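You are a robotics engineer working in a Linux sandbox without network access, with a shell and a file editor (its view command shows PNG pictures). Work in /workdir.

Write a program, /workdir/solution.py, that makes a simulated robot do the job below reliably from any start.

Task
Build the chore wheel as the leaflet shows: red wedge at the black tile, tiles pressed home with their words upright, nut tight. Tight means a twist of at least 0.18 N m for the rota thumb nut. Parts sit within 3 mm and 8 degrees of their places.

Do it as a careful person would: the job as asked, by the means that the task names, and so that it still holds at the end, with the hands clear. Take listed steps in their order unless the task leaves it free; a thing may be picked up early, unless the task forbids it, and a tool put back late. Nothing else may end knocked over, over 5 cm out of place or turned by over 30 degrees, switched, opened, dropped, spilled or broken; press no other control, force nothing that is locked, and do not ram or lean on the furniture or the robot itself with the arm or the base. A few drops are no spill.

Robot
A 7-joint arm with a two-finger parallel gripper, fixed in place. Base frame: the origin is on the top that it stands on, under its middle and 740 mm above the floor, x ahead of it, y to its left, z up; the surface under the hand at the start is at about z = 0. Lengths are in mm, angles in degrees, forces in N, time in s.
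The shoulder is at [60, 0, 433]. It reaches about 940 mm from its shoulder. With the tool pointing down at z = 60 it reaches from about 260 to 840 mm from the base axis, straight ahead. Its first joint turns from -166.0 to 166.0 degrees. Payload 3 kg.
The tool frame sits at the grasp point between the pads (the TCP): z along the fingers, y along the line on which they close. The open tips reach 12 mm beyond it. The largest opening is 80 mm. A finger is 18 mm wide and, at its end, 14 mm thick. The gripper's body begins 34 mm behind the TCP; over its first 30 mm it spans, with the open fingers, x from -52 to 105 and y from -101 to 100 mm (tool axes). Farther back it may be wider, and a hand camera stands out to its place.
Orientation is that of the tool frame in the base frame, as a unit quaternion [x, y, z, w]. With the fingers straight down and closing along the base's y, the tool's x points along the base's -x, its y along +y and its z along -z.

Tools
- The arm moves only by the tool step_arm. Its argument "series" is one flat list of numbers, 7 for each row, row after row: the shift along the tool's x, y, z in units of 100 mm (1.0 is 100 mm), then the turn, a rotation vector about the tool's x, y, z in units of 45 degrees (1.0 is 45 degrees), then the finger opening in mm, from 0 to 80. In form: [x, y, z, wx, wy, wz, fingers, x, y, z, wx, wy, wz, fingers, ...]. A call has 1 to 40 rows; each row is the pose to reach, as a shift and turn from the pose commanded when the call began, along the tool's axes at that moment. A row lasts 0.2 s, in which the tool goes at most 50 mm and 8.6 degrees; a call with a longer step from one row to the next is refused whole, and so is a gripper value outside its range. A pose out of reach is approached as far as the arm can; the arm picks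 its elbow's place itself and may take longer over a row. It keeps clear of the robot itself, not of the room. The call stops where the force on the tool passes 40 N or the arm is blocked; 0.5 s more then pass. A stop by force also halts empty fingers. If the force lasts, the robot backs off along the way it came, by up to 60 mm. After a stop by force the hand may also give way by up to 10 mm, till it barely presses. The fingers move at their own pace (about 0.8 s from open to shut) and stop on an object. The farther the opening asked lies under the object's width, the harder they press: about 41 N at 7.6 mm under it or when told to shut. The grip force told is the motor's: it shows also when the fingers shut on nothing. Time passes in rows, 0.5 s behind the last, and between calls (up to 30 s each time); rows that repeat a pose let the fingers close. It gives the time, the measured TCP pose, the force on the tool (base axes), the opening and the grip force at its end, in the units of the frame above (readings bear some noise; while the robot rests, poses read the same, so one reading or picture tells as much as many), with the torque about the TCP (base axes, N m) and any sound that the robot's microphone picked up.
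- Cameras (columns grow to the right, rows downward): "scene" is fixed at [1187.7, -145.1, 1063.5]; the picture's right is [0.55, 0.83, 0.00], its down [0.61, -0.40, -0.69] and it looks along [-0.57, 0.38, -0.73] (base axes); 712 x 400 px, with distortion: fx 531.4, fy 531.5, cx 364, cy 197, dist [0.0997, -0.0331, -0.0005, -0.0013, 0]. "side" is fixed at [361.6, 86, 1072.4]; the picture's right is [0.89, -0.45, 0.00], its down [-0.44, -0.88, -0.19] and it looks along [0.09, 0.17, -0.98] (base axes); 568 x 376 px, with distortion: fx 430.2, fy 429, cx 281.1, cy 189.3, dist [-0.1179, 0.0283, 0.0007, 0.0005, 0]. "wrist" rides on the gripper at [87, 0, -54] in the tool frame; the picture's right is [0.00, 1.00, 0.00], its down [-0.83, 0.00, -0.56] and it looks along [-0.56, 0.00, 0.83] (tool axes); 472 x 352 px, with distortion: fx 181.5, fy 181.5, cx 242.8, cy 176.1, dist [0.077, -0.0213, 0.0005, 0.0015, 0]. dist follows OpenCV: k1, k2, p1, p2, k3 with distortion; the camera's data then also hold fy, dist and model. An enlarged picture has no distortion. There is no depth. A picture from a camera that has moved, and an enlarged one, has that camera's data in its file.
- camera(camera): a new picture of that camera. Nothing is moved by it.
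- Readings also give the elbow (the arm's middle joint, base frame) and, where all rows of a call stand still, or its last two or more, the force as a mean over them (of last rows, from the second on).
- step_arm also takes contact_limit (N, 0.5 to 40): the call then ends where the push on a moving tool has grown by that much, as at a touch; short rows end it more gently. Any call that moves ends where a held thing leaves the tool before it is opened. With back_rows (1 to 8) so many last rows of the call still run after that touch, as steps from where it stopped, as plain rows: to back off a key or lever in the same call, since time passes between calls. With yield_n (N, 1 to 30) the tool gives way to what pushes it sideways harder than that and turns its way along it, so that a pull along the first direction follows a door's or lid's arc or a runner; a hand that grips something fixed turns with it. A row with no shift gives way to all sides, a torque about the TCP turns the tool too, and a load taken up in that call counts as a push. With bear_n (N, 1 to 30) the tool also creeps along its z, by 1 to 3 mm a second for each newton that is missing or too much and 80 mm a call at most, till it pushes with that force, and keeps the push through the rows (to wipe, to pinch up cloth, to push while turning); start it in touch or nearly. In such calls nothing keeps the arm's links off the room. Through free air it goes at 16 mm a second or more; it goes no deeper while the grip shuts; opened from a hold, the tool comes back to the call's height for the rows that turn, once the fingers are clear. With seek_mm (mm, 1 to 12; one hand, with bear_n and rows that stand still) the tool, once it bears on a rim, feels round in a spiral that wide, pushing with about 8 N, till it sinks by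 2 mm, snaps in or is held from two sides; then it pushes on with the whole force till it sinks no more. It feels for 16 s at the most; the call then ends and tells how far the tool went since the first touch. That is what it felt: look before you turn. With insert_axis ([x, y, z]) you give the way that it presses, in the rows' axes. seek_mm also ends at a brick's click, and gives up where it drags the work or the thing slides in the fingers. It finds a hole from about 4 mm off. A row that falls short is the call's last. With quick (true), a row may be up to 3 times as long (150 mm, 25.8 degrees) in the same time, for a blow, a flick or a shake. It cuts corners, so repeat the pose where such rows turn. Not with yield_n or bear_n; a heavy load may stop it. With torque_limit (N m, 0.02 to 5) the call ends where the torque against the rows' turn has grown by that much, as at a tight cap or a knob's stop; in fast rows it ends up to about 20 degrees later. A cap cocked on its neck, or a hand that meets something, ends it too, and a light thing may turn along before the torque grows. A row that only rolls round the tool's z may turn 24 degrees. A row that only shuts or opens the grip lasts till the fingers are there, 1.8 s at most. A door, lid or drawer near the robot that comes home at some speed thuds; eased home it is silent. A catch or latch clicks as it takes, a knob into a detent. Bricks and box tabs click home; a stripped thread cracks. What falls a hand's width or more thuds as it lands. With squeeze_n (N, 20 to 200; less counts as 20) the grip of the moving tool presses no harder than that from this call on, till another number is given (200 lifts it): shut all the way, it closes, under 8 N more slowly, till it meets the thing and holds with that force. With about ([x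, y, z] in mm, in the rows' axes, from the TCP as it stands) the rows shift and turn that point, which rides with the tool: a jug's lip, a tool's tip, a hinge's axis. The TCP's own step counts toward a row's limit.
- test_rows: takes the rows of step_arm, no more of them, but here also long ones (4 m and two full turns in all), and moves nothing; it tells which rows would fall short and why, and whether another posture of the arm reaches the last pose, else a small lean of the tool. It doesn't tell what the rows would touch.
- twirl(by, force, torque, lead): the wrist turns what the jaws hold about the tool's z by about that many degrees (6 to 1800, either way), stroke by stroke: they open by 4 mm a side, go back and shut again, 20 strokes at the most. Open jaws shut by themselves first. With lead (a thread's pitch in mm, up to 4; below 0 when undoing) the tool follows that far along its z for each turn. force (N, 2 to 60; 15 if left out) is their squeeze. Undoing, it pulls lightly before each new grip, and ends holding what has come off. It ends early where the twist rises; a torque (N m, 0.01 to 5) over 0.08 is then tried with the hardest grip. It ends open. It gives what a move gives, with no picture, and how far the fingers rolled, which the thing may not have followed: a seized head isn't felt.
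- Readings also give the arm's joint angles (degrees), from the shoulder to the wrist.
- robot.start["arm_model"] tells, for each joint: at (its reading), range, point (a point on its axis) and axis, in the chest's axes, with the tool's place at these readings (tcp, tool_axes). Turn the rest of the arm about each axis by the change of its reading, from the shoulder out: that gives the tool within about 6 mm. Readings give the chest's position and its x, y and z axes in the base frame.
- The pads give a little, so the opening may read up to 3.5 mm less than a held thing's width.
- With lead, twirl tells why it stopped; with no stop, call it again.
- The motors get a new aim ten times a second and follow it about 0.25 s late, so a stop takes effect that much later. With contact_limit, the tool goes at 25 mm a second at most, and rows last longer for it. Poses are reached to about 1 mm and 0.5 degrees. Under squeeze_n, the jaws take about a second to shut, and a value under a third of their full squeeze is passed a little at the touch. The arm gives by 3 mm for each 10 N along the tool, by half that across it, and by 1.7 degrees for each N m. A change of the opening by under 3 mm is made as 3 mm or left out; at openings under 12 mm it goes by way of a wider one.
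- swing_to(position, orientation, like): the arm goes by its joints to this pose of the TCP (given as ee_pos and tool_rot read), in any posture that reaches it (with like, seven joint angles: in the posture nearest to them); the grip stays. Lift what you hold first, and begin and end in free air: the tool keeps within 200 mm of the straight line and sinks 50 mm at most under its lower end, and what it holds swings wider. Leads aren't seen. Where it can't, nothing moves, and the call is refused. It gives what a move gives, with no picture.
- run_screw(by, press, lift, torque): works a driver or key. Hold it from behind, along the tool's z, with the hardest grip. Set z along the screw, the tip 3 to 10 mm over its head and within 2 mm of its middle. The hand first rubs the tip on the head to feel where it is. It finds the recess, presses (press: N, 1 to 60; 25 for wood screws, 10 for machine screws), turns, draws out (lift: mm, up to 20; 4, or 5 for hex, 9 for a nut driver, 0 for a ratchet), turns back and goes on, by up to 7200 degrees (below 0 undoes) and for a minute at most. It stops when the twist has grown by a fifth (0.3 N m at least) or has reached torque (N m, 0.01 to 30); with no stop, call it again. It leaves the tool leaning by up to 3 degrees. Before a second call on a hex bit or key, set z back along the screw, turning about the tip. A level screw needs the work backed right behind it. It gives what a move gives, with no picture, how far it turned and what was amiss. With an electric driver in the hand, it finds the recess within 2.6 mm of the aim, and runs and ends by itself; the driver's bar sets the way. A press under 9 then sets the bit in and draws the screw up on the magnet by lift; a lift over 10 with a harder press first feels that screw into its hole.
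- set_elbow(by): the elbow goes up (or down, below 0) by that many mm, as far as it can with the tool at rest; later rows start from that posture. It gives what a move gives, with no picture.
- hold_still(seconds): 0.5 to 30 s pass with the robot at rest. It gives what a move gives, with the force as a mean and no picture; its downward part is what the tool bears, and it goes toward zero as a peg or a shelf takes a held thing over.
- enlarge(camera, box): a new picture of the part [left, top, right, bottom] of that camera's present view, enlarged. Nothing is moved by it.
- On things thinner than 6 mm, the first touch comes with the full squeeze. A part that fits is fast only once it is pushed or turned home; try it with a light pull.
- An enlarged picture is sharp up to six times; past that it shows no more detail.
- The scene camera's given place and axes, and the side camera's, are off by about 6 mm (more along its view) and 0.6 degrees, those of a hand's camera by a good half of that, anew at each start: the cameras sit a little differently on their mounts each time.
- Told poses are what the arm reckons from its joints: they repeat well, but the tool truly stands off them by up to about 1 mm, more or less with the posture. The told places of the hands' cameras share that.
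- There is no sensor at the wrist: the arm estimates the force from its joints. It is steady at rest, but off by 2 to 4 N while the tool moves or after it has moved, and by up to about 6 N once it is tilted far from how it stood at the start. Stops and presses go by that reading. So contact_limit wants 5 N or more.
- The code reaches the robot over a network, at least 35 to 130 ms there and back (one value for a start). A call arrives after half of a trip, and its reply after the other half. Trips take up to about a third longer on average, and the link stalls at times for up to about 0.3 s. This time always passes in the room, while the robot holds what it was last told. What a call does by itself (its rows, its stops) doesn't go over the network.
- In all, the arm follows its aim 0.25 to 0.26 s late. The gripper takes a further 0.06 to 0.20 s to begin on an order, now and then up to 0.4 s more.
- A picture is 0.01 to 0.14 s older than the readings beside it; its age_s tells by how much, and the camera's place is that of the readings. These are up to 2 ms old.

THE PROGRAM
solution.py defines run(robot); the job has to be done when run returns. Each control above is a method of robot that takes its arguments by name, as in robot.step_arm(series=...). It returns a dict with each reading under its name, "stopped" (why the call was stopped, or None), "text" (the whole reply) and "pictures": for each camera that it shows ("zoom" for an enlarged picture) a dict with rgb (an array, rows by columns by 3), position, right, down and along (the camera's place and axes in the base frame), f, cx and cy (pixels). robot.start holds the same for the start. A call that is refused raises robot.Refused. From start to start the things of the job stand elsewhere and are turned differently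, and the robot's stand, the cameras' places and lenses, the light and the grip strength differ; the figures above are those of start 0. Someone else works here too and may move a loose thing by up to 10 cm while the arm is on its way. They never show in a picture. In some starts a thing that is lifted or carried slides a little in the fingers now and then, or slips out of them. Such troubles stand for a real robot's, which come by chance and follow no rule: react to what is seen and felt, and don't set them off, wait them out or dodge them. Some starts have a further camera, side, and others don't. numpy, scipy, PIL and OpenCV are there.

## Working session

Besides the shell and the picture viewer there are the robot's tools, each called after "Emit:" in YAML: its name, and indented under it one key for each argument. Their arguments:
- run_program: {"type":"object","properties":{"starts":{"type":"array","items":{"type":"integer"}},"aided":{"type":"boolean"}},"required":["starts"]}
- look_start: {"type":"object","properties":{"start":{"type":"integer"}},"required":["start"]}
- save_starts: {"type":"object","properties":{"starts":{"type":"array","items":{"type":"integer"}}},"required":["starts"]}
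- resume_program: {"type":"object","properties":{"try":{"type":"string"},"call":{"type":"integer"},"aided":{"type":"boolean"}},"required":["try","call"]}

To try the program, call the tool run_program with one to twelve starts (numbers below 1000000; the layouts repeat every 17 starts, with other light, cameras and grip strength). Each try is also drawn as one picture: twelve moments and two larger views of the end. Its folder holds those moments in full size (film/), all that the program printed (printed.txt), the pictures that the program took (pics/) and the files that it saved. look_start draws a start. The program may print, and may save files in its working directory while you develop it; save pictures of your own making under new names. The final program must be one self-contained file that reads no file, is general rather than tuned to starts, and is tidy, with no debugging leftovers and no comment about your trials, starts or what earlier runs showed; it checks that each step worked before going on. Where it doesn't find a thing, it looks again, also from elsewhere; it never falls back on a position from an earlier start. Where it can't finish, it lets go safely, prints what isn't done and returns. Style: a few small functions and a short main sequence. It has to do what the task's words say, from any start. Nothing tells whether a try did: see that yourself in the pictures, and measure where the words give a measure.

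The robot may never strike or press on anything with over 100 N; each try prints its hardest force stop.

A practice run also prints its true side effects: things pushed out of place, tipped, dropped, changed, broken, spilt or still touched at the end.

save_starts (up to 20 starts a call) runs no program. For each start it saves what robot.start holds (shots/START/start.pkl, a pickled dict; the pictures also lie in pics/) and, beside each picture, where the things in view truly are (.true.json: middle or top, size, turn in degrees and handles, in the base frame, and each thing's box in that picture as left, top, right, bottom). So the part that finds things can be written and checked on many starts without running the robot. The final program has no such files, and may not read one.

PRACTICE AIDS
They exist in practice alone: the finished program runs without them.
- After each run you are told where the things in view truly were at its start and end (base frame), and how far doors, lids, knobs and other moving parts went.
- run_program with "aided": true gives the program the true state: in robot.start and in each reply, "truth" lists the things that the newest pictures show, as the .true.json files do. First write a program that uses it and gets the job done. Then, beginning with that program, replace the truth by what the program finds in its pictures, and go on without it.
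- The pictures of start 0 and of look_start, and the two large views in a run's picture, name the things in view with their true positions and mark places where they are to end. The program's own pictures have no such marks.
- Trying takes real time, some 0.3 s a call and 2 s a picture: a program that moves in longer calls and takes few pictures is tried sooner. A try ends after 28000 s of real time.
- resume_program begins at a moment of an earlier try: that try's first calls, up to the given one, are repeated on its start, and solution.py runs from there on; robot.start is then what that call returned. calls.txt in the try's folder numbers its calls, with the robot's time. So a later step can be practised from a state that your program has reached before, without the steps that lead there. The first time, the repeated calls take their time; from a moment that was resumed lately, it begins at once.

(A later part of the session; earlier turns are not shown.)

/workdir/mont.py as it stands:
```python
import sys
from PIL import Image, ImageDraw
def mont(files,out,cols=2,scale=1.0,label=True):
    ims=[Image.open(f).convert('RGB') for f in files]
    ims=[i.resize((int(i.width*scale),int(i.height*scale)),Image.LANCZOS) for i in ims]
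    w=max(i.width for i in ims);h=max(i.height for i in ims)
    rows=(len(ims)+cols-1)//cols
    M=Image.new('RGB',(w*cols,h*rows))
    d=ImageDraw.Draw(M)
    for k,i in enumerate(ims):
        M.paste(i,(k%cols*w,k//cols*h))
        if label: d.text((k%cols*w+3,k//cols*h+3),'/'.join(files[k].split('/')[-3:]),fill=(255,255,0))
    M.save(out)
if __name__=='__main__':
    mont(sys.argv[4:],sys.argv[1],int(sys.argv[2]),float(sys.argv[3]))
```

View /workdir/pics/a.png

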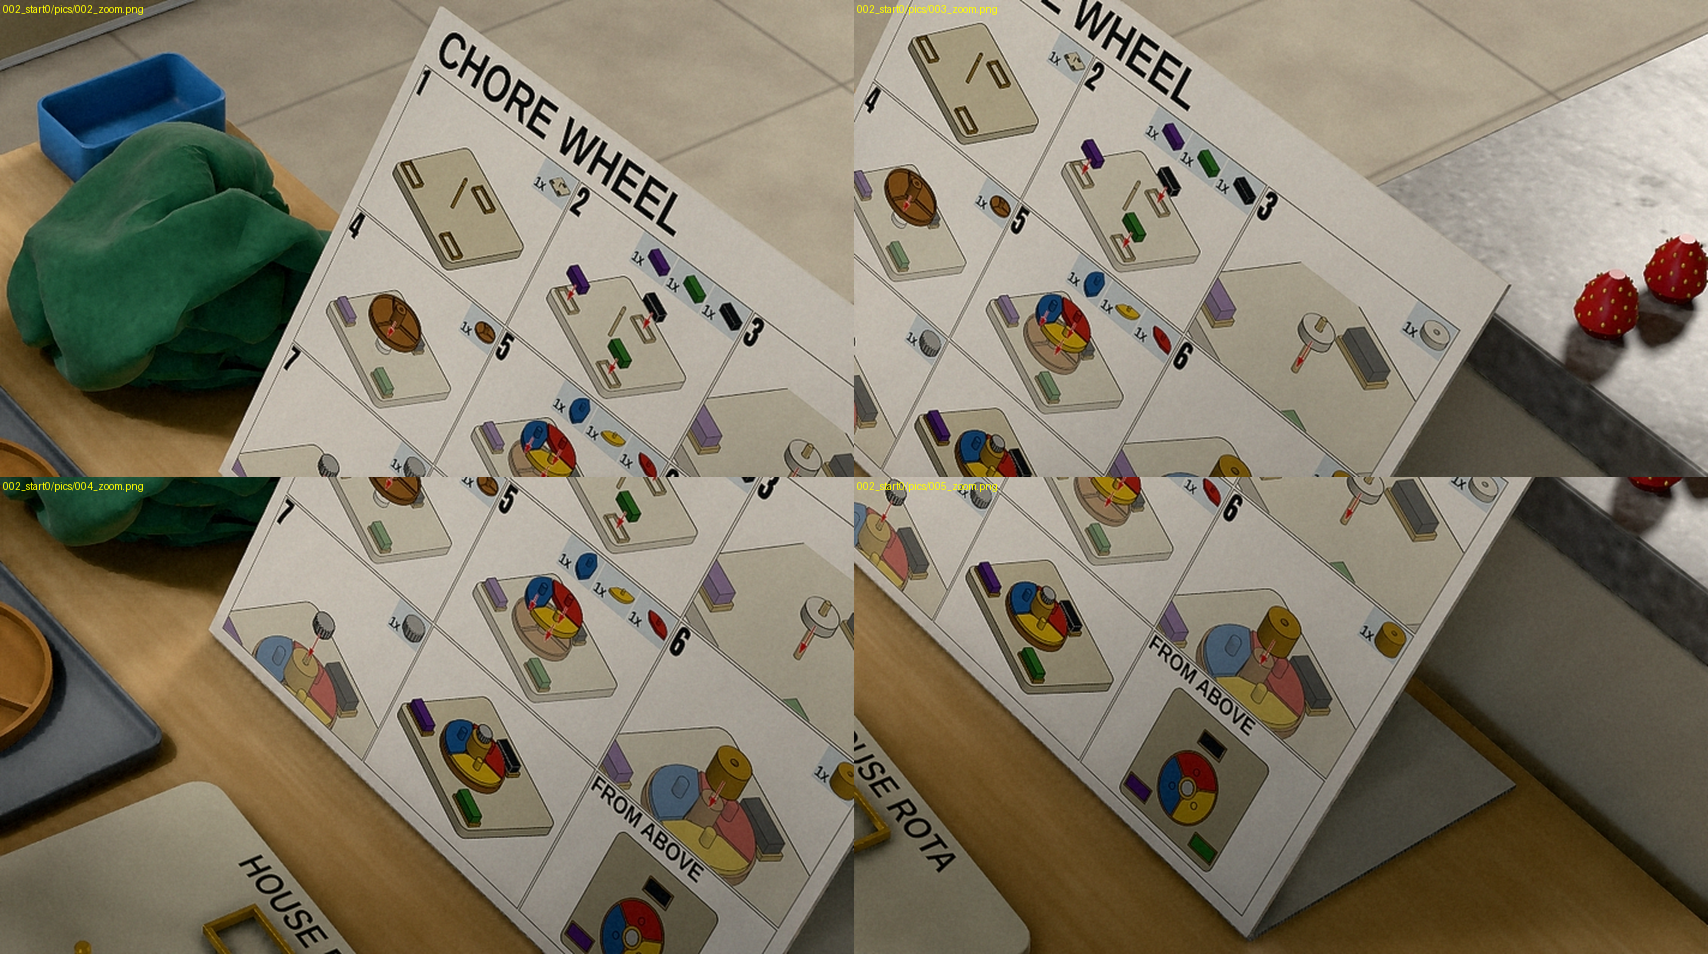

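View /workdir/pics/b.png

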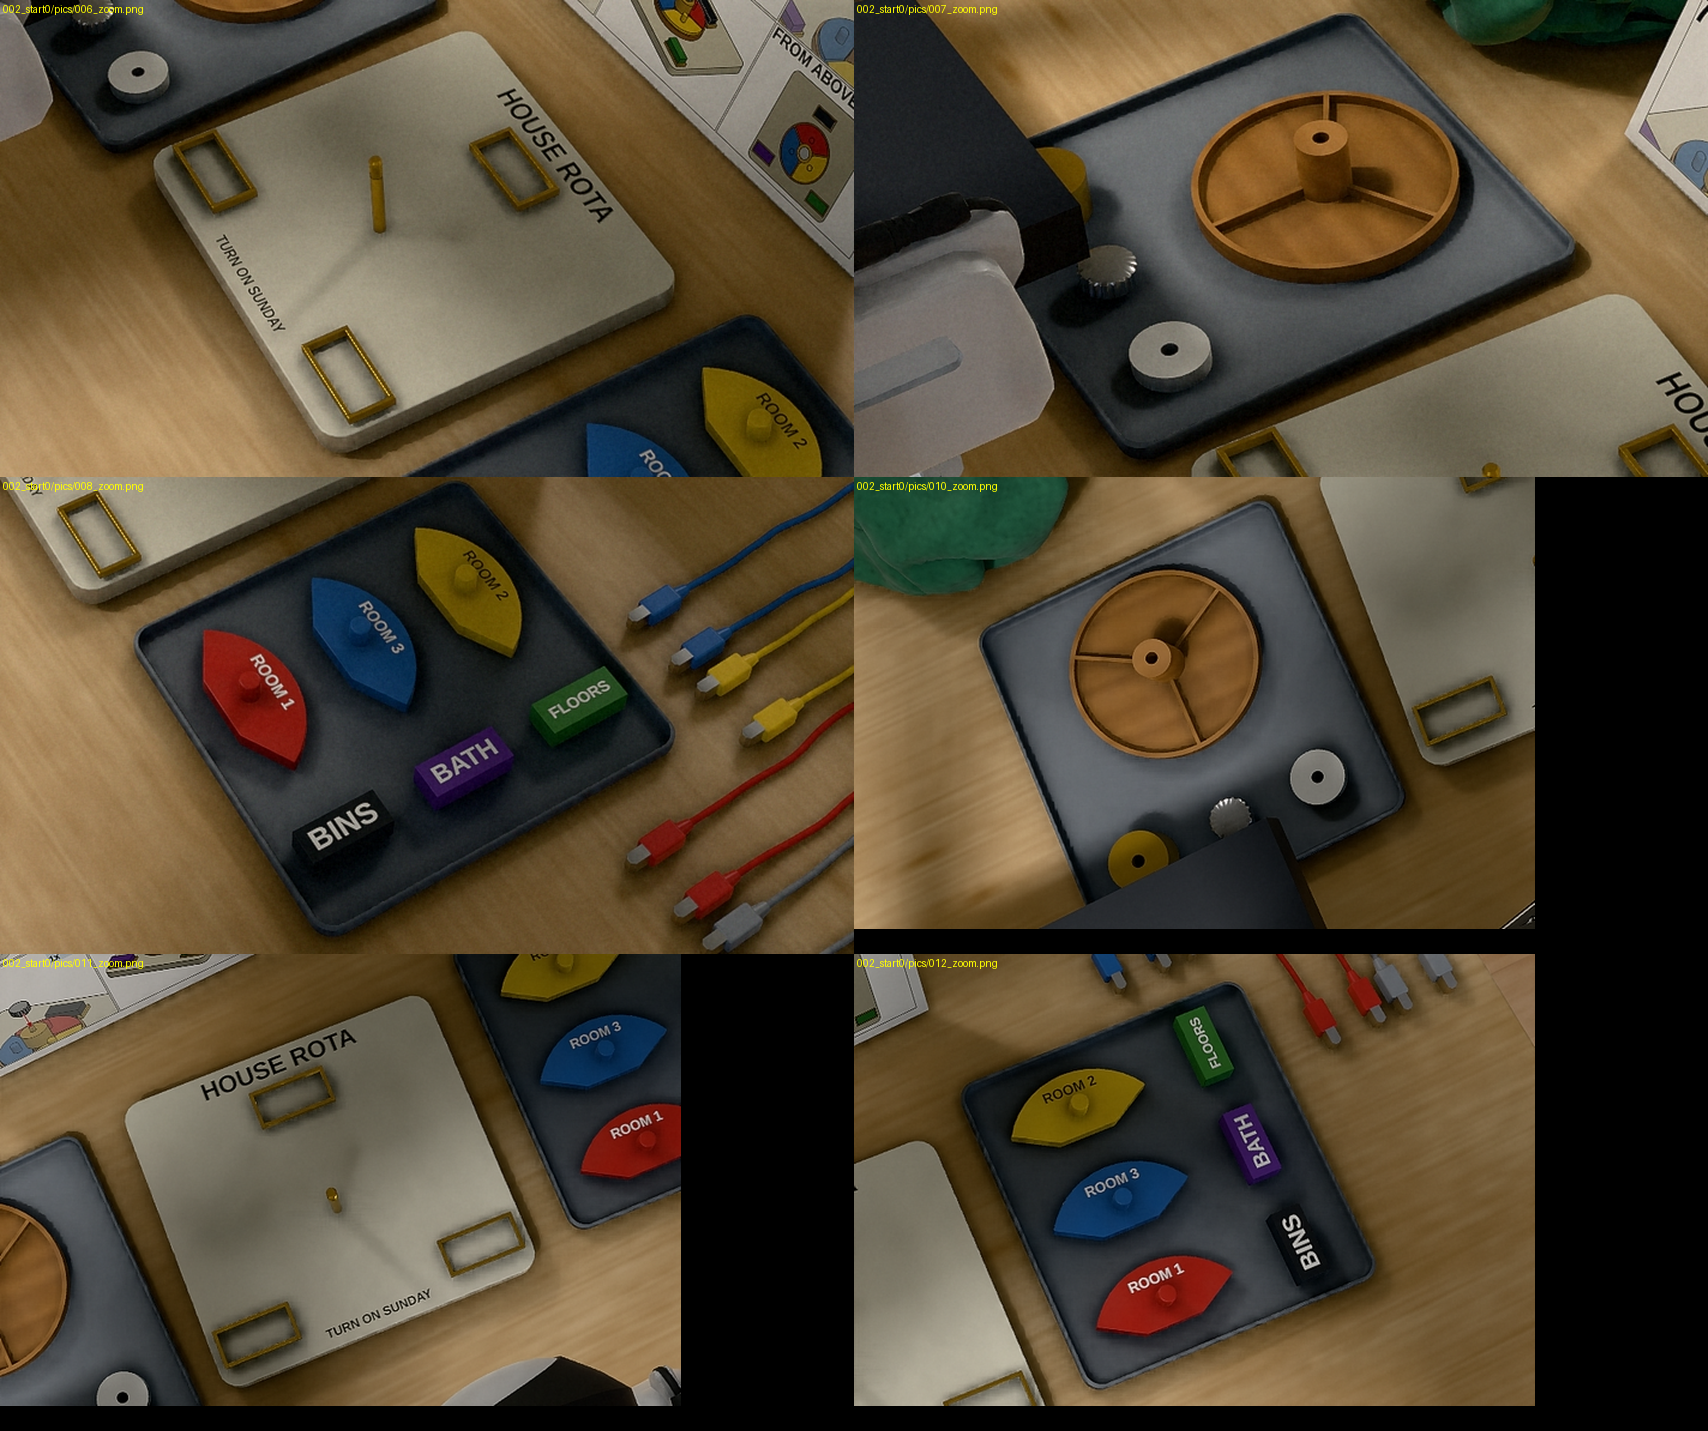

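View /workdir/pics/c.png

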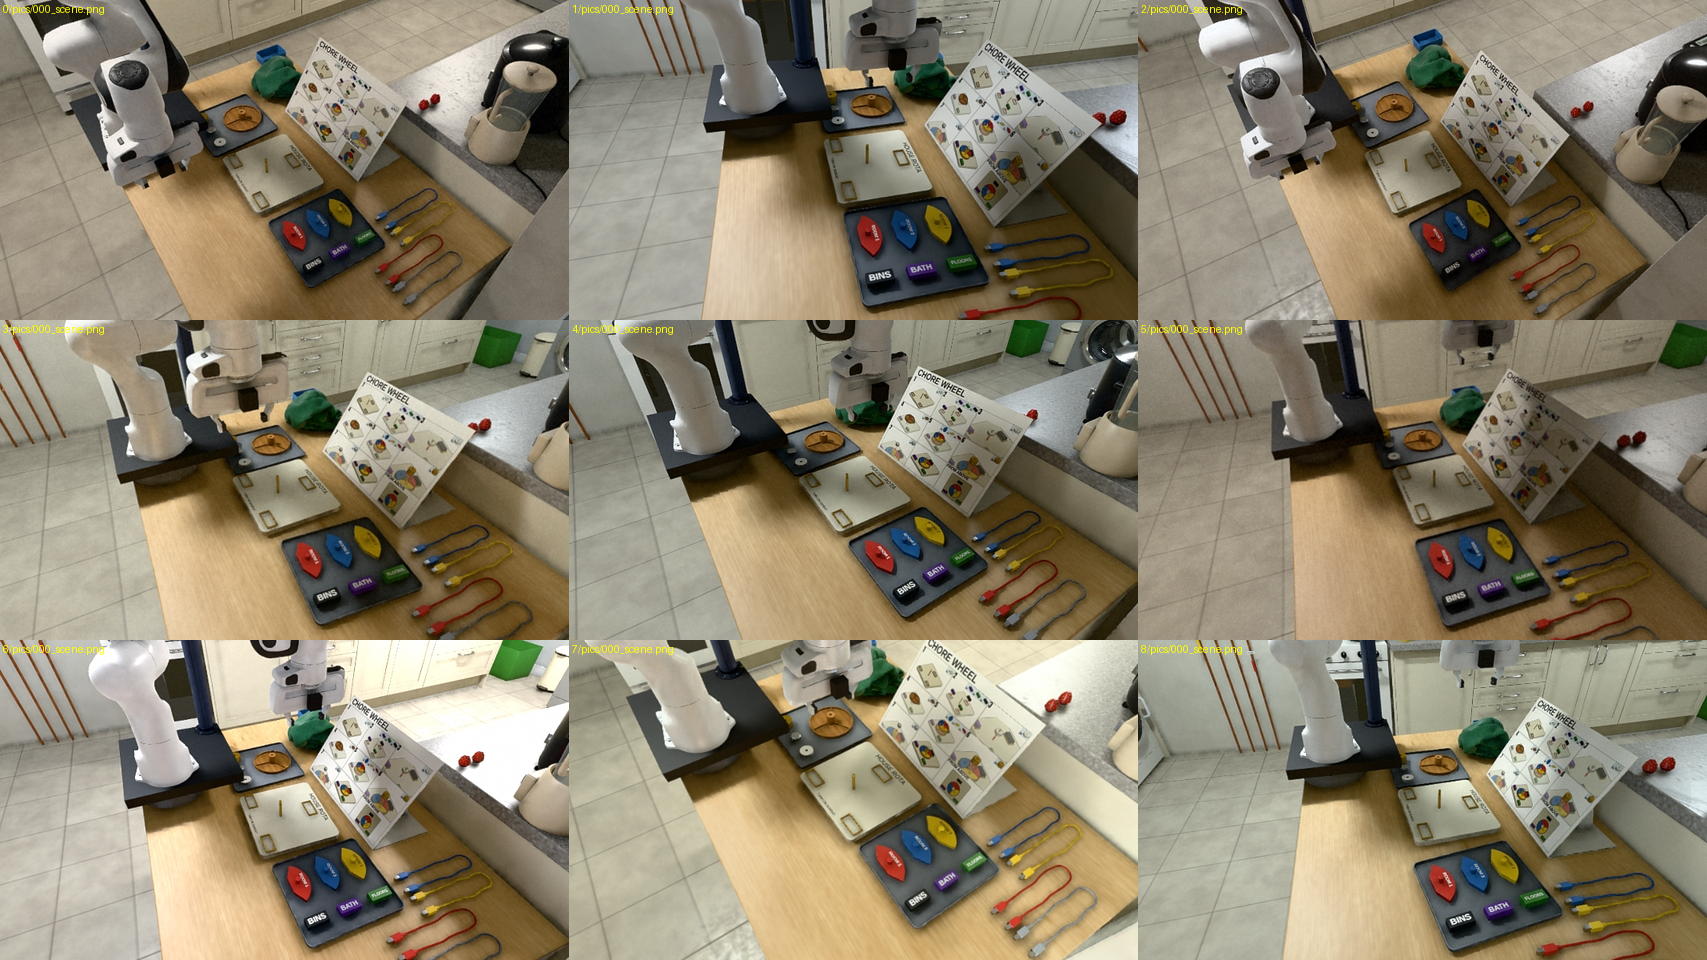

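View /workdir/pics/d.png

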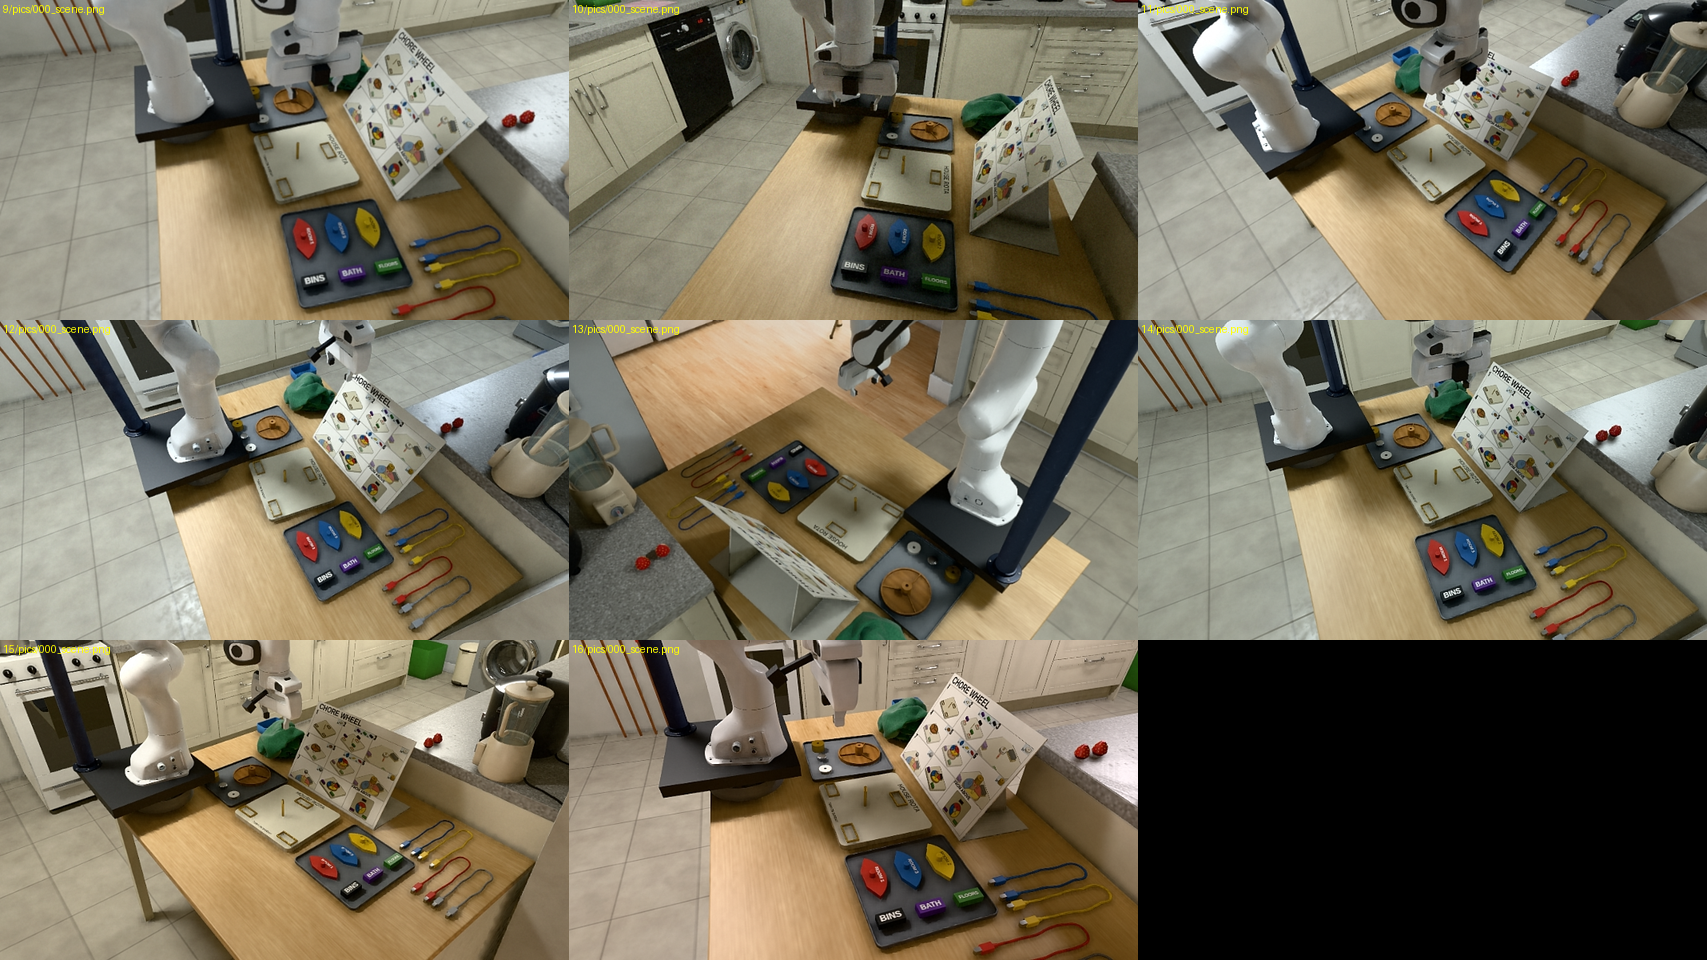

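```bash
cd /workdir; cat > t1.py <<'E'
import pickle,json,glob,numpy as np
np.set_printoptions(precision=2,suppress=True,linewidth=200)
for s in range(17):
    st=pickle.load(open(f'shots/{s}/start.pkl','rb'))
    T={}
    for f in glob.glob(f'shots/{s}/pics/*.true.json'):
        for t in json.load(open(f))['things']: T[t['name']]=t
    print(s,st['ee_pos'],st['tool_rot'],st['joint angles'],st['chest position'],st['chest axes'][0])
    print('   ',' | '.join(f"{n.split()[0][:4]+n.split()[1][:3]} {t['centre'][0]:.0f},{t['centre'][1]:.0f},{t['foot_top_z'][0]:.0f} {t['yaw']:.0f}" for n,t in sorted(T.items())))
    print('   ',{k:(v['rgb'].shape[:2],v['f'],v['position'].tolist()) for k,v in st['pictures'].items()})
print(st['pictures']['wrist'].keys())
E
python3 t1.py; python3 mont.py pics/c.png 4 0.75 shots/{1..16}/pics/000_side.png;  python3 mont.py pics/d.png 4 0.75 shots/{1..16}/pics/000_wrist.png
```

```text
0 [482.1, -26.4, 310.5] [0.0, 1.0, 0.0, 0.0] [3.2, -10.3, -6.9, 150.2, -1.9, 40.0, -2.1] [-0.1, 0.1, 433.0] [1.0, -0.0004, 0.0]
    blacbin 739,228,4 86 | blueroo 635,322,4 -4 | greeflo 750,400,4 86 | hubcap 37,238,4 180 | nylospa 173,238,4 180 | purpbat 745,314,4 86 | redroo 629,241,4 -4 | rotaboa 387,317,0 -4 | rotadis 105,365,4 0 | rotathu 105,238,4 180 | yellroo 640,403,4 -4
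    {'scene': ((400, 712), 531.4, [1187.7, -145.1, 1063.5]), 'wrist': ((352, 472), 181.5, [394.8, -26.5, 363.3]), 'side': ((376, 568), 430.2, [361.6, 86.0, 1072.4])}
1 [330.5, 326.4, 280.9] [0.001, 1.0, -0.001, 0.0] [49.0, -6.0, 1.4, 151.1, 0.2, 35.0, 50.3] [0.2, -0.2, 432.9] [1.0, -0.0004, 0.0]
    blacbin 645,234,4 90 | bluenet 618,496,0 -157 | blueroo 535,320,4 0 | chorwhe 352,612,0 2 | greeflo 645,406,4 90 | greydis 7,323,0 1 | greypie 575,320,0 0 | hubcap -59,239,4 -179 | nylospa 76,242,4 -179 | purpbat 645,320,4 90 | redroo 535,239,4 0 | rotaboa 304,305,0 1 | rotadis 6,368,4 1 | rotathu 9,241,4 -179 | yellroo 535,401,4 0
    {'scene': ((400, 712), 455.9, [1036.0, 113.2, 677.9]), 'wrist': ((352, 472), 181.5, [243.7, 325.9, 333.7]), 'side': ((376, 568), 373.5, [213.2, 424.4, 1075.3])}
2 [434.7, -37.4, 320.6] [0.0, 1.0, 0.0, 0.0] [-5.1, -19.8, -0.6, 157.9, -0.3, 41.9, -5.5] [-0.0, -0.1, 433.1] [1.0, -0.0004, 0.0]
    blacbin 742,230,4 91 | blueroo 631,314,4 1 | greeflo 739,402,4 91 | hubcap 38,238,4 -177 | nylospa 174,244,4 -177 | purpbat 741,316,4 91 | redroo 632,234,4 1 | rotaboa 383,291,0 -4 | rotadis 100,368,4 3 | rotathu 106,241,4 -177 | yellroo 629,395,4 1
    {'scene': ((400, 712), 528.3, [1116.7, -51.0, 1164.5]), 'wrist': ((352, 472), 181.5, [347.3, -37.7, 373.2]), 'side': ((376, 568), 393.4, [263.6, 61.2, 1066.6])}
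3 [428.4, 151.9, 335.8] [0.001, 1.0, 0.0, 0.0] [21.3, -17.6, 1.2, 153.2, 0.5, 44.5, 22.1] [0.1, -0.0, 432.9] [1.0, -0.0004, 0.0]
    blacbin 686,218,4 84 | blueroo 585,315,4 -6 | greeflo 703,389,4 84 | greypie 625,310,0 -6 | hubcap -13,238,4 180 | nylospa 123,238,4 180 | purpbat 695,303,4 84 | redroo 577,234,4 -6 | rotaboa 325,289,0 -1 | rotadis 55,365,4 0 | rotathu 55,238,4 180 | yellroo 594,396,4 -6
    {'scene': ((400, 712), 427.7, [1042.3, -41.8, 677.4]), 'wrist': ((352, 472), 181.5, [341.7, 151.8, 388.8]), 'side': ((376, 568), 448.4, [431.6, 550.5, 1027.6])}
4 [433.4, 331.2, 289.6] [0.0, 1.0, -0.001, 0.0] [41.2, 4.1, 0.4, 136.7, -0.2, 39.3, 41.7] [-0.0, -0.1, 433.0] [1.0, 0.0, 0.0]
    blacbin 745,234,4 90 | bluenet 718,497,0 -157 | blueroo 635,320,4 0 | chorwhe 438,614,0 2 | greeflo 745,406,4 90 | greydis 110,316,0 3 | greypie 675,320,0 0 | hubcap 47,230,4 -177 | nylospa 183,237,4 -177 | purpbat 745,320,4 90 | redroo 635,239,4 0 | rotaboa 392,310,0 -1 | rotadis 108,361,4 3 | rotathu 115,234,4 -177 | yellroo 635,401,4 0
    {'scene': ((400, 712), 432.7, [1053.8, -97.7, 690.8]), 'wrist': ((352, 472), 181.5, [346.0, 331.1, 342.4]), 'side': ((376, 568), 366.4, [522.5, 177.4, 1080.4])}
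5 [251.0, 485.6, 347.6] [0.0, 1.0, 0.0, 0.0] [68.0, 1.6, 0.5, 129.8, 0.0, 48.6, 68.5] [-0.1, -0.0, 433.1] [1.0, 0.0, 0.0]Traceback (most recent call last):
  File "/workdir/t1.py", line 9, in <module>
    print('   ',' | '.join(f"{n.split()[0][:4]+n.split()[1][:3]} {t['centre'][0]:.0f},{t['centre'][1]:.0f},{t['foot_top_z'][0]:.0f} {t['yaw']:.0f}" for n,t in sorted(T.items())))
                ~~~~~~~~~~^^^^^^^^^^^^^^^^^^^^^^^^^^^^^^^^^^^^^^^^^^^^^^^^^^^^^^^^^^^^^^^^^^^^^^^^^^^^^^^^^^^^^^^^^^^^^^^^^^^^^^^^^^^^^^^^^^^^^^^^^^^^^^^^^^^^^^^^^^^^^^^^^^^^^^^
  File "/workdir/t1.py", line 9, in <genexpr>
    print('   ',' | '.join(f"{n.split()[0][:4]+n.split()[1][:3]} {t['centre'][0]:.0f},{t['centre'][1]:.0f},{t['foot_top_z'][0]:.0f} {t['yaw']:.0f}" for n,t in sorted(T.items())))
                                                                                                            ~^^^^^^^^^^^^^^
KeyError: 'foot_top_z'
```

View /workdir/pics/c.png

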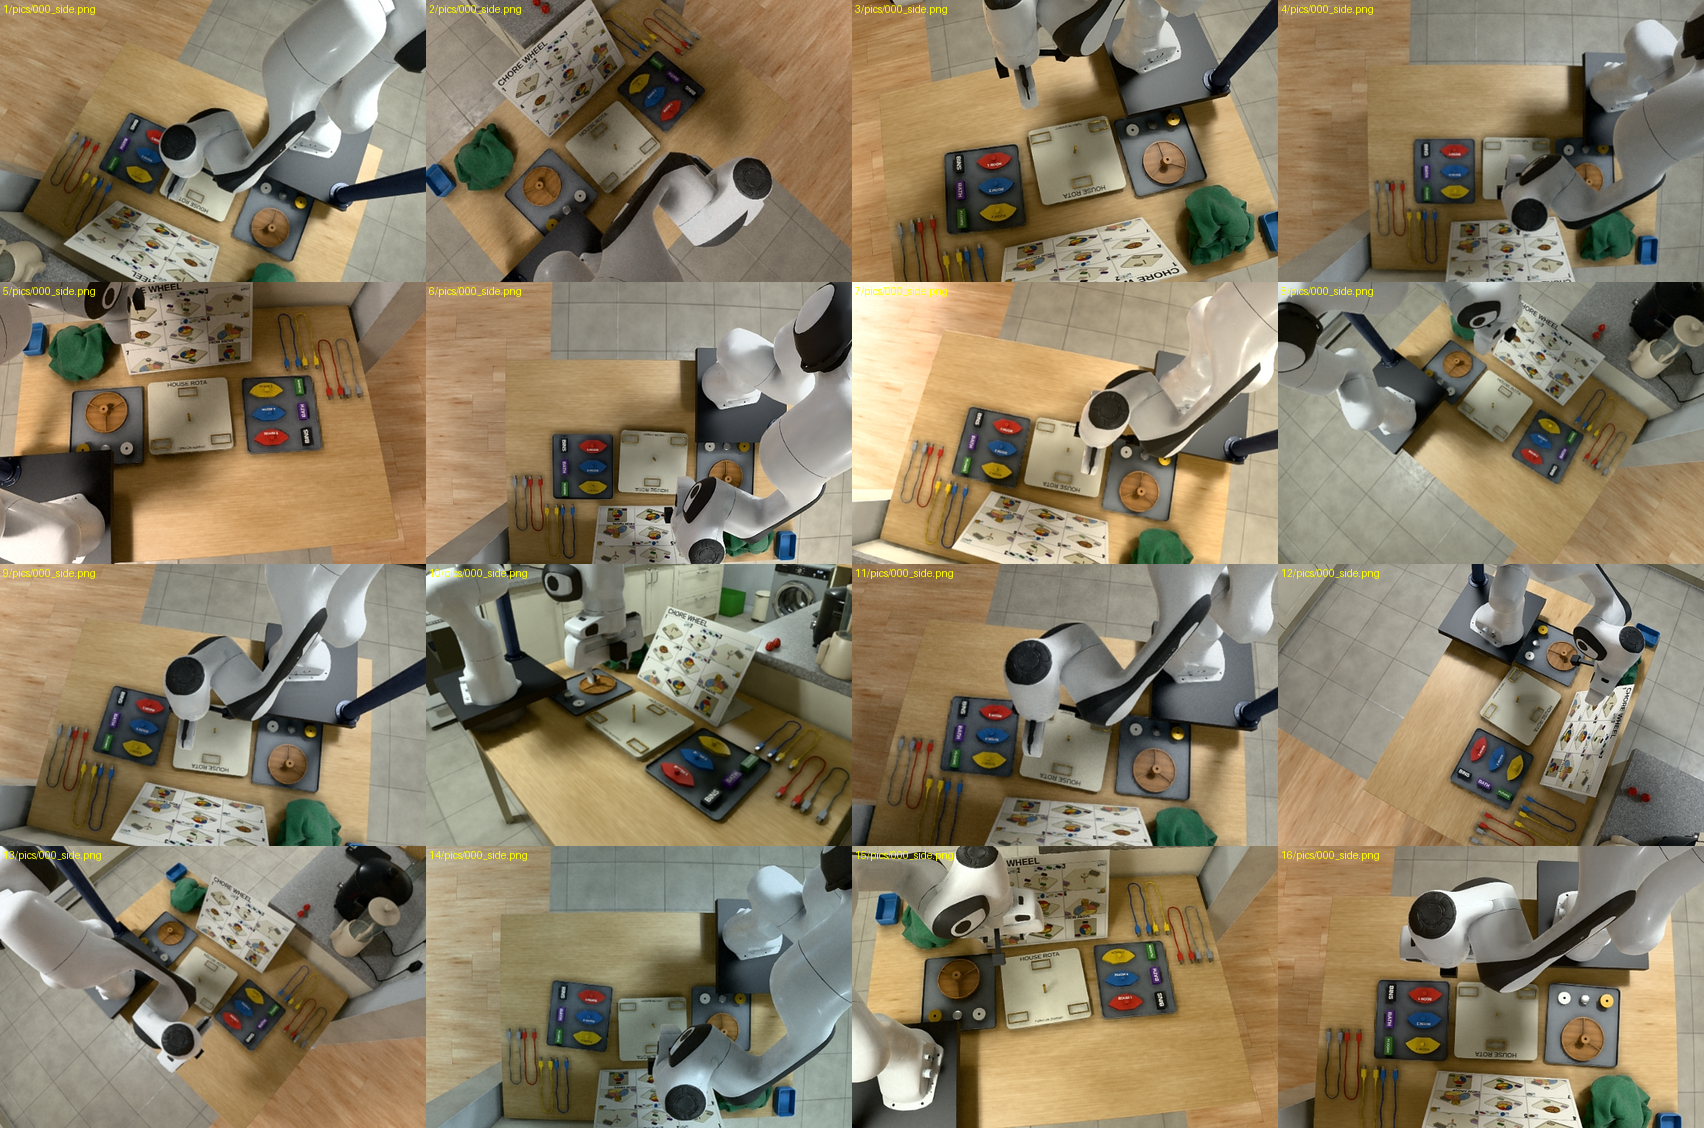

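View /workdir/pics/d.png

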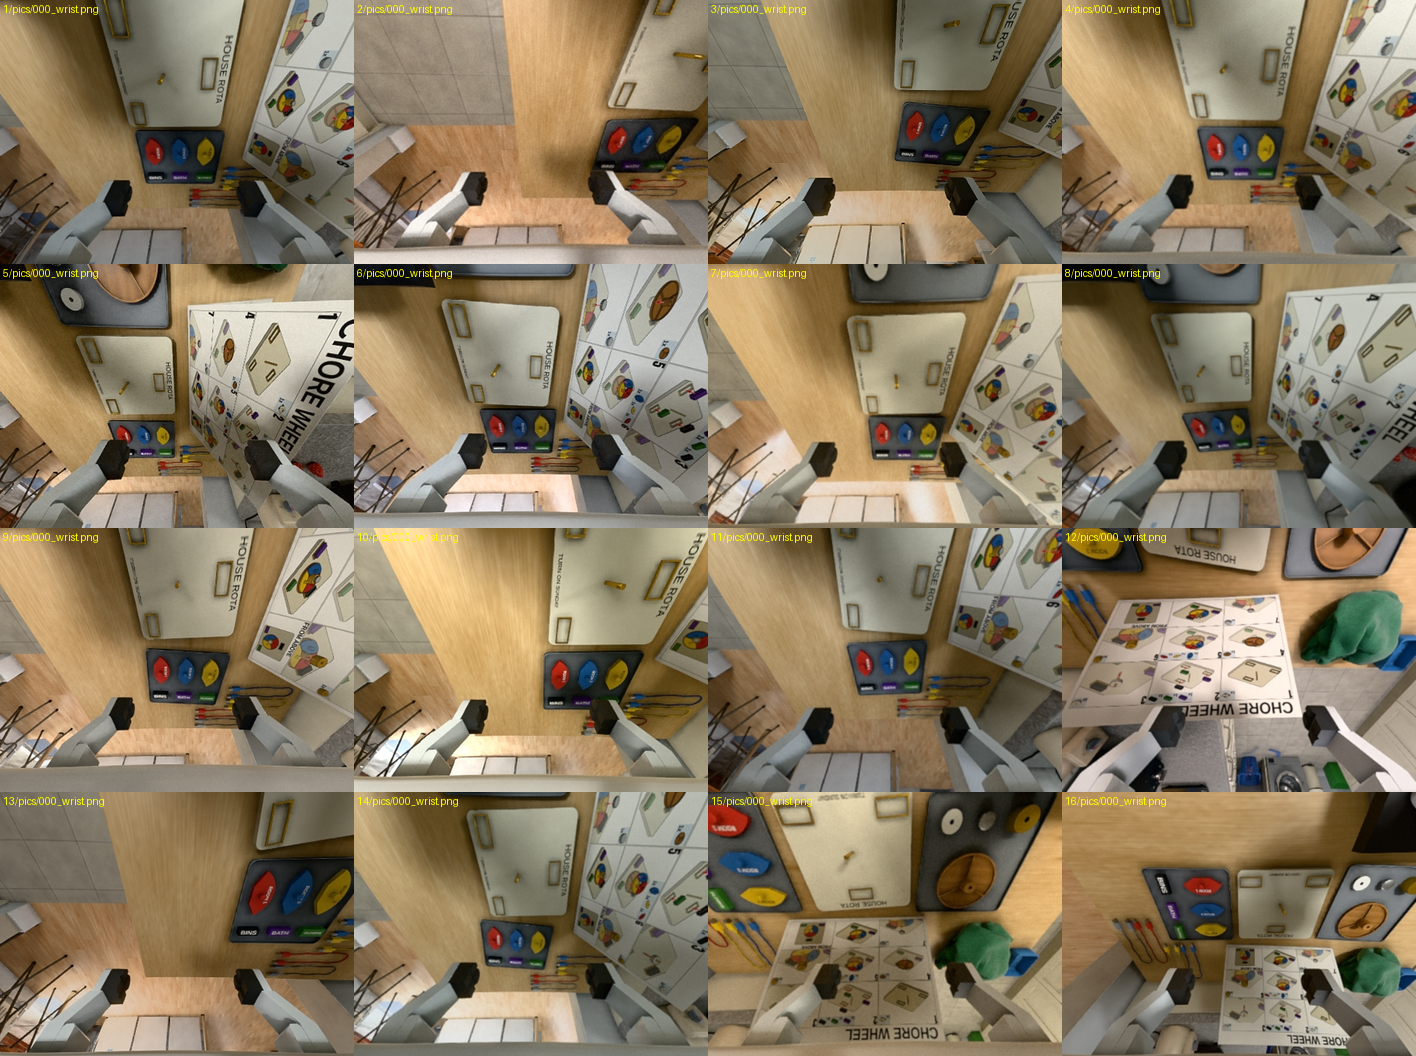

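```bash
cd /workdir; cat > t1.py <<'E'
import pickle,json,glob,numpy as np
np.set_printoptions(precision=2,suppress=True,linewidth=200)
names={'rota board':'board','nylon spacer':'spc','rota disc':'disc','hub cap':'cap','red room wedge':'red','yellow room wedge':'yel','blue room wedge':'blu','rota thumb nut':'nut','black bins tile':'blk','green floors tile':'grn','purple bath tile':'pur'}
other={}
for s in range(17):
    st=pickle.load(open(f'shots/{s}/start.pkl','rb'))
    T={}
    for f in glob.glob(f'shots/{s}/pics/*.true.json'):
        for t in json.load(open(f))['things']: T[t['name']]=t
    print(s,st['ee_pos'],st['joint angles'],st['chest position'][2], st['arm_model']['point'][0])
    print('   ',' | '.join(f"{names[n]} {t['centre'][0]:.0f},{t['centre'][1]:.0f},{t['centre'][2]:.0f} {t['yaw']:.0f}" for n,t in sorted(T.items()) if n in names))
    for n,t in T.items():
        if n not in names: other.setdefault(n,[]).append((s,t['centre'],t.get('size'),t.get('yaw')))
    w=st['pictures']['wrist']; print('   ',w['position']-st['ee_pos'],w['along'],w['f'],w['cx'],w['cy'],w['dist'])
print(st['pictures']['wrist'].keys())
for k,v in other.items(): print(k,v[:1], [x[0] for x in v])
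print([v for k,v in other.items() if 'chore' in k])
E
python3 t1.py
```

```text
0 [482.1, -26.4, 310.5] [3.2, -10.3, -6.9, 150.2, -1.9, 40.0, -2.1] 433.0 [60.0, 0.0, 0.0]
    blk 739,228,13 86 | blu 635,322,17 -4 | grn 750,400,13 86 | cap 37,238,17 180 | spc 173,238,9 180 | pur 745,314,13 86 | red 629,241,17 -4 | board 387,317,41 -4 | disc 105,365,23 0 | nut 105,238,12 180 | yel 640,403,17 -4
    [-87.3  -0.1  52.8] [ 0.56 -0.   -0.83] 181.5 242.8 176.1 [ 0.08 -0.02  0.    0.    0.  ]
1 [330.5, 326.4, 280.9] [49.0, -6.0, 1.4, 151.1, 0.2, 35.0, 50.3] 432.9 [60.0, 0.0, 0.0]
    blk 645,234,13 90 | blu 535,320,17 0 | grn 645,406,13 90 | cap -59,239,17 -179 | spc 76,242,9 -179 | pur 645,320,13 90 | red 535,239,17 0 | board 304,305,41 1 | disc 6,368,23 1 | nut 9,241,12 -179 | yel 535,401,17 0
    [-86.8  -0.5  52.8] [ 0.56 -0.   -0.83] 181.5 242.8 176.1 [ 0.08 -0.02  0.    0.    0.  ]
2 [434.7, -37.4, 320.6] [-5.1, -19.8, -0.6, 157.9, -0.3, 41.9, -5.5] 433.1 [60.0, 0.0, 0.0]
    blk 742,230,13 91 | blu 631,314,17 1 | grn 739,402,13 91 | cap 38,238,17 -177 | spc 174,244,9 -177 | pur 741,316,13 91 | red 632,234,17 1 | board 383,291,41 -4 | disc 100,368,23 3 | nut 106,241,12 -177 | yel 629,395,17 1
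    [-87.4  -0.3  52.6] [ 0.56 -0.   -0.83] 181.5 242.8 176.1 [ 0.08 -0.02  0.    0.    0.  ]
3 [428.4, 151.9, 335.8] [21.3, -17.6, 1.2, 153.2, 0.5, 44.5, 22.1] 432.9 [60.0, 0.0, 0.0]
    blk 686,218,13 84 | blu 585,315,17 -6 | grn 703,389,13 84 | cap -13,238,17 180 | spc 123,238,9 180 | pur 695,303,13 84 | red 577,234,17 -6 | board 325,289,41 -1 | disc 55,365,23 0 | nut 55,238,12 180 | yel 594,396,17 -6
    [-86.7  -0.1  53. ] [ 0.56  0.   -0.83] 181.5 242.8 176.1 [ 0.08 -0.02  0.    0.    0.  ]
4 [433.4, 331.2, 289.6] [41.2, 4.1, 0.4, 136.7, -0.2, 39.3, 41.7] 433.0 [60.0, 0.0, 0.0]
    blk 745,234,13 90 | blu 635,320,17 0 | grn 745,406,13 90 | cap 47,230,17 -177 | spc 183,237,9 -177 | pur 745,320,13 90 | red 635,239,17 0 | board 392,310,41 -1 | disc 108,361,23 3 | nut 115,234,12 -177 | yel 635,401,17 0
    [-87.4  -0.1  52.8] [ 0.56 -0.   -0.83] 181.5 242.8 176.1 [ 0.08 -0.02  0.    0.    0.  ]
5 [251.0, 485.6, 347.6] [68.0, 1.6, 0.5, 129.8, 0.0, 48.6, 68.5] 433.1 [60.0, 0.0, 0.0]
    blk 740,234,13 89 | blu 632,322,17 -1 | grn 744,406,13 89 | cap 37,238,17 -180 | spc 173,238,9 180 | pur 742,320,13 89 | red 630,241,17 -1 | board 376,335,41 0 | disc 105,365,23 0 | nut 105,238,12 -180 | yel 634,403,17 -1
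    [-86.2  -0.3  53.1] [ 0.56  0.   -0.83] 181.5 242.8 176.1 [ 0.08 -0.02  0.    0.    0.  ]
6 [245.7, 383.9, 305.5] [60.8, -9.0, 3.5, 149.8, 0.9, 39.2, 63.5] 432.8 [60.0, 0.0, 0.0]
    blk 645,234,13 90 | blu 535,320,17 0 | grn 645,406,13 90 | cap -63,238,17 180 | spc 73,238,9 180 | pur 645,320,13 90 | red 535,239,17 0 | board 298,302,41 -3 | disc 5,365,23 0 | nut 5,238,12 180 | yel 535,401,17 0
    [-87.    0.6  52.6] [ 0.56 -0.   -0.83] 181.5 242.8 176.1 [ 0.08 -0.02  0.    0.    0.  ]
7 [330.0, 264.3, 287.7] [41.6, -14.7, 3.1, 159.2, 1.3, 35.5, 43.5] 433.2 [60.0, 0.0, 0.0]
    blk 736,234,13 90 | blu 626,320,17 0 | grn 736,406,13 90 | cap 52,240,17 -180 | spc 188,241,9 -180 | pur 736,320,13 90 | red 626,239,17 0 | board 392,300,41 1 | disc 120,368,23 0 | nut 120,241,12 -180 | yel 626,401,17 0
    [-86.4  -0.5  52.7] [ 0.56 -0.   -0.83] 181.5 242.8 176.1 [ 0.08 -0.02  0.    0.    0.  ]
8 [253.5, 413.9, 356.6] [63.6, -9.8, 1.4, 141.6, 0.4, 48.1, 64.7] 433.0 [60.0, 0.0, 0.0]
    blk 708,237,13 96 | blu 589,311,17 6 | grn 689,408,13 96 | cap -13,238,17 180 | spc 123,238,9 180 | pur 699,322,13 96 | red 598,230,17 6 | board 327,316,41 2 | disc 55,365,23 0 | nut 55,238,12 180 | yel 580,391,17 6
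    [-86.8   0.8  52.4] [ 0.56  0.   -0.83] 181.5 242.8 176.1 [ 0.08 -0.02  0.    0.    0.  ]
9 [340.2, 303.5, 302.6] [45.5, -10.8, 1.9, 152.3, 0.5, 38.6, 47.2] 433.0 [60.0, 0.0, 0.0]
    blk 641,222,13 86 | blu 538,317,17 -4 | grn 654,394,13 86 | cap -63,238,17 180 | spc 73,238,9 180 | pur 648,308,13 86 | red 532,236,17 -4 | board 279,314,41 2 | disc 5,365,23 0 | nut 5,238,12 180 | yel 544,397,17 -4
    [-84.9   1.   50.1] [ 0.56 -0.01 -0.83] 181.5 242.8 176.1 [ 0.08 -0.02  0.    0.    0.  ]
10 [448.3, 169.9, 264.0] [20.4, -3.5, 3.3, 151.6, 0.4, 32.0, 23.4] 433.0 [60.0, 0.0, 0.0]
    blk 739,235,13 91 | blu 628,319,17 1 | grn 736,407,13 91 | cap 37,238,17 -180 | spc 173,238,9 180 | pur 738,321,13 91 | red 629,238,17 1 | board 390,320,41 0 | disc 105,365,23 0 | nut 105,238,12 -180 | yel 626,400,17 1
    [-86.7   0.7  52.7] [ 0.56 -0.   -0.83] 181.5 242.8 176.1 [ 0.08 -0.02  0.    0.    0.  ]
11 [457.4, 323.2, 347.8] [38.6, 0.0, 0.5, 131.7, 0.2, 48.2, 39.0] 432.9 [60.0, 0.0, 0.0]
    blk 756,237,13 93 | blu 642,318,17 3 | grn 748,409,13 93 | cap 37,238,17 -180 | spc 173,238,9 180 | pur 752,323,13 93 | red 646,237,17 3 | board 394,323,41 -5 | disc 105,365,23 0 | nut 105,238,12 -180 | yel 638,399,17 3
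    [-86.9   0.5  52.9] [ 0.56  0.   -0.83] 181.5 242.8 176.1 [ 0.08 -0.02  0.    0.    0.  ]
12 [453.8, -172.2, 359.9] [10.7, -17.7, -34.2, 146.0, -13.0, 49.6, -13.7] 432.9 [60.0, 0.0, 0.0]
    blk 179,-596,13 0 | blu 265,-486,17 -90 | grn 351,-596,13 0 | cap 188,113,17 90 | spc 188,-23,9 90 | pur 265,-596,13 0 | red 184,-486,17 -90 | board 251,-242,41 -97 | disc 315,45,23 -90 | nut 188,45,12 90 | yel 346,-486,17 -90
    [-86.8   0.9  52.6] [ 0.56 -0.   -0.83] 181.5 242.8 176.1 [ 0.08 -0.02  0.    0.    0.  ]
13 [490.7, 42.0, 284.4] [2.6, -5.2, 3.1, 149.5, 0.5, 35.6, 5.3] 433.1 [60.0, 0.0, 0.0]
    blk 645,234,13 90 | blu 535,320,17 0 | grn 645,406,13 90 | cap -62,234,17 -177 | spc 74,242,9 -177 | pur 645,320,13 90 | red 535,239,17 0 | board 293,293,41 8 | disc -2,365,23 3 | nut 6,238,12 -177 | yel 535,401,17 0
    [-86.4  -0.3  52.7] [ 0.56  0.   -0.83] 181.5 242.8 176.1 [ 0.08 -0.02  0.    0.    0.  ]
14 [364.0, 383.3, 351.8] [49.2, -4.0, 2.4, 135.9, 0.2, 48.0, 51.5] 432.9 [60.0, 0.0, 0.0]
    blk 724,213,13 84 | blu 624,311,17 -6 | grn 743,384,13 84 | cap 37,238,17 180 | spc 173,238,9 180 | pur 733,299,13 84 | red 615,231,17 -6 | board 377,356,41 1 | disc 105,365,23 0 | nut 105,238,12 180 | yel 633,392,17 -6
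    [-86.   -0.1  52.8] [ 0.56  0.   -0.83] 181.5 242.8 176.1 [ 0.08 -0.02  0.    0.    0.  ]
15 [281.7, -300.1, 315.1] [-53.0, -19.6, -0.6, 158.7, -0.3, 40.9, -53.3] 433.0 [60.0, 0.0, 0.0]
    blk 184,-745,13 0 | blu 270,-635,17 -90 | grn 356,-745,13 0 | cap 188,-37,17 90 | spc 188,-173,9 90 | pur 270,-745,13 0 | red 189,-635,17 -90 | board 261,-383,41 -86 | disc 315,-105,23 -90 | nut 188,-105,12 90 | yel 351,-635,17 -90
    [-86.4   0.7  53. ] [ 0.56  0.   -0.83] 181.5 242.8 176.1 [ 0.08 -0.02  0.    0.    0.  ]
16 [189.2, -356.4, 359.4] [-70.1, -24.0, 0.1, 154.9, 0.1, 49.1, -70.1] 433.0 [60.0, 0.0, 0.0]
    blk 235,-593,13 0 | blu 321,-482,17 -90 | grn 407,-592,13 0 | cap 243,106,17 87 | spc 235,-30,9 87 | pur 321,-592,13 0 | red 240,-483,17 -90 | board 315,-248,41 -90 | disc 366,31,23 -93 | nut 239,38,12 87 | yel 402,-482,17 -90
    [-87.1  -0.5  52.7] [ 0.56 -0.   -0.83] 181.5 242.8 176.1 [ 0.08 -0.02  0.    0.    0.  ]
dict_keys(['position', 'right', 'down', 'along', 'f', 'cx', 'cy', 'fy', 'dist', 'model', 'age_s', 'rgb'])
chore wheel leaflet [(1, [352.0, 612.0, 133.0], [420.0, 193.0, 265.0], 2.0)] [1, 4, 5, 6, 7, 8, 9, 11, 12, 14, 15]
grey piece tray [(1, [575.0, 320.0, 6.0], [240.0, 260.0, 12.0], 0.0)] [1, 3, 4, 7, 9, 10, 11, 13, 16]
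grey disc tray [(1, [7.0, 323.0, 6.0], [240.0, 260.0, 12.0], 1.0)] [1, 4, 5, 6, 7, 8, 14, 15]
blue network plug [(1, [618.0, 496.0, 7.0], [13.0, 15.0, 49.0], -157.0)] [1, 4, 9]
green t-shirt [(5, [21.0, 588.0, 46.0], None, None)] [5, 12]
hulled strawberry [(12, [790.0, -400.0, 187.0], [32.0, 32.0, 34.0], 90.0)] [12]
[[(1, [352.0, 612.0, 133.0], [420.0, 193.0, 265.0], 2.0), (4, [438.0, 614.0, 133.0], [420.0, 193.0, 265.0], 2.0), (5, [384.0, 602.0, 133.0], [420.0, 193.0, 265.0], 3.0), (6, [304.0, 575.0, 133.0], [420.0, 193.0, 265.0], 0.0), (7, [421.0, 580.0, 133.0], [420.0, 193.0, 265.0], -2.0), (8, [366.0, 608.0, 133.0], [420.0, 193.0, 265.0], 0.0), (9, [284.0, 612.0, 133.0], [420.0, 193.0, 265.0], -2.0), (11, [352.0, 593.0, 133.0], [420.0, 193.0, 265.0], 3.0), (12, [543.0, -284.0, 133.0], [420.0, 193.0, 265.0], -87.0), (14, [373.0, 611.0, 133.0], [420.0, 193.0, 265.0], 2.0), (15, [519.0, -398.0, 133.0], [420.0, 193.0, 265.0], -89.0)]]
```

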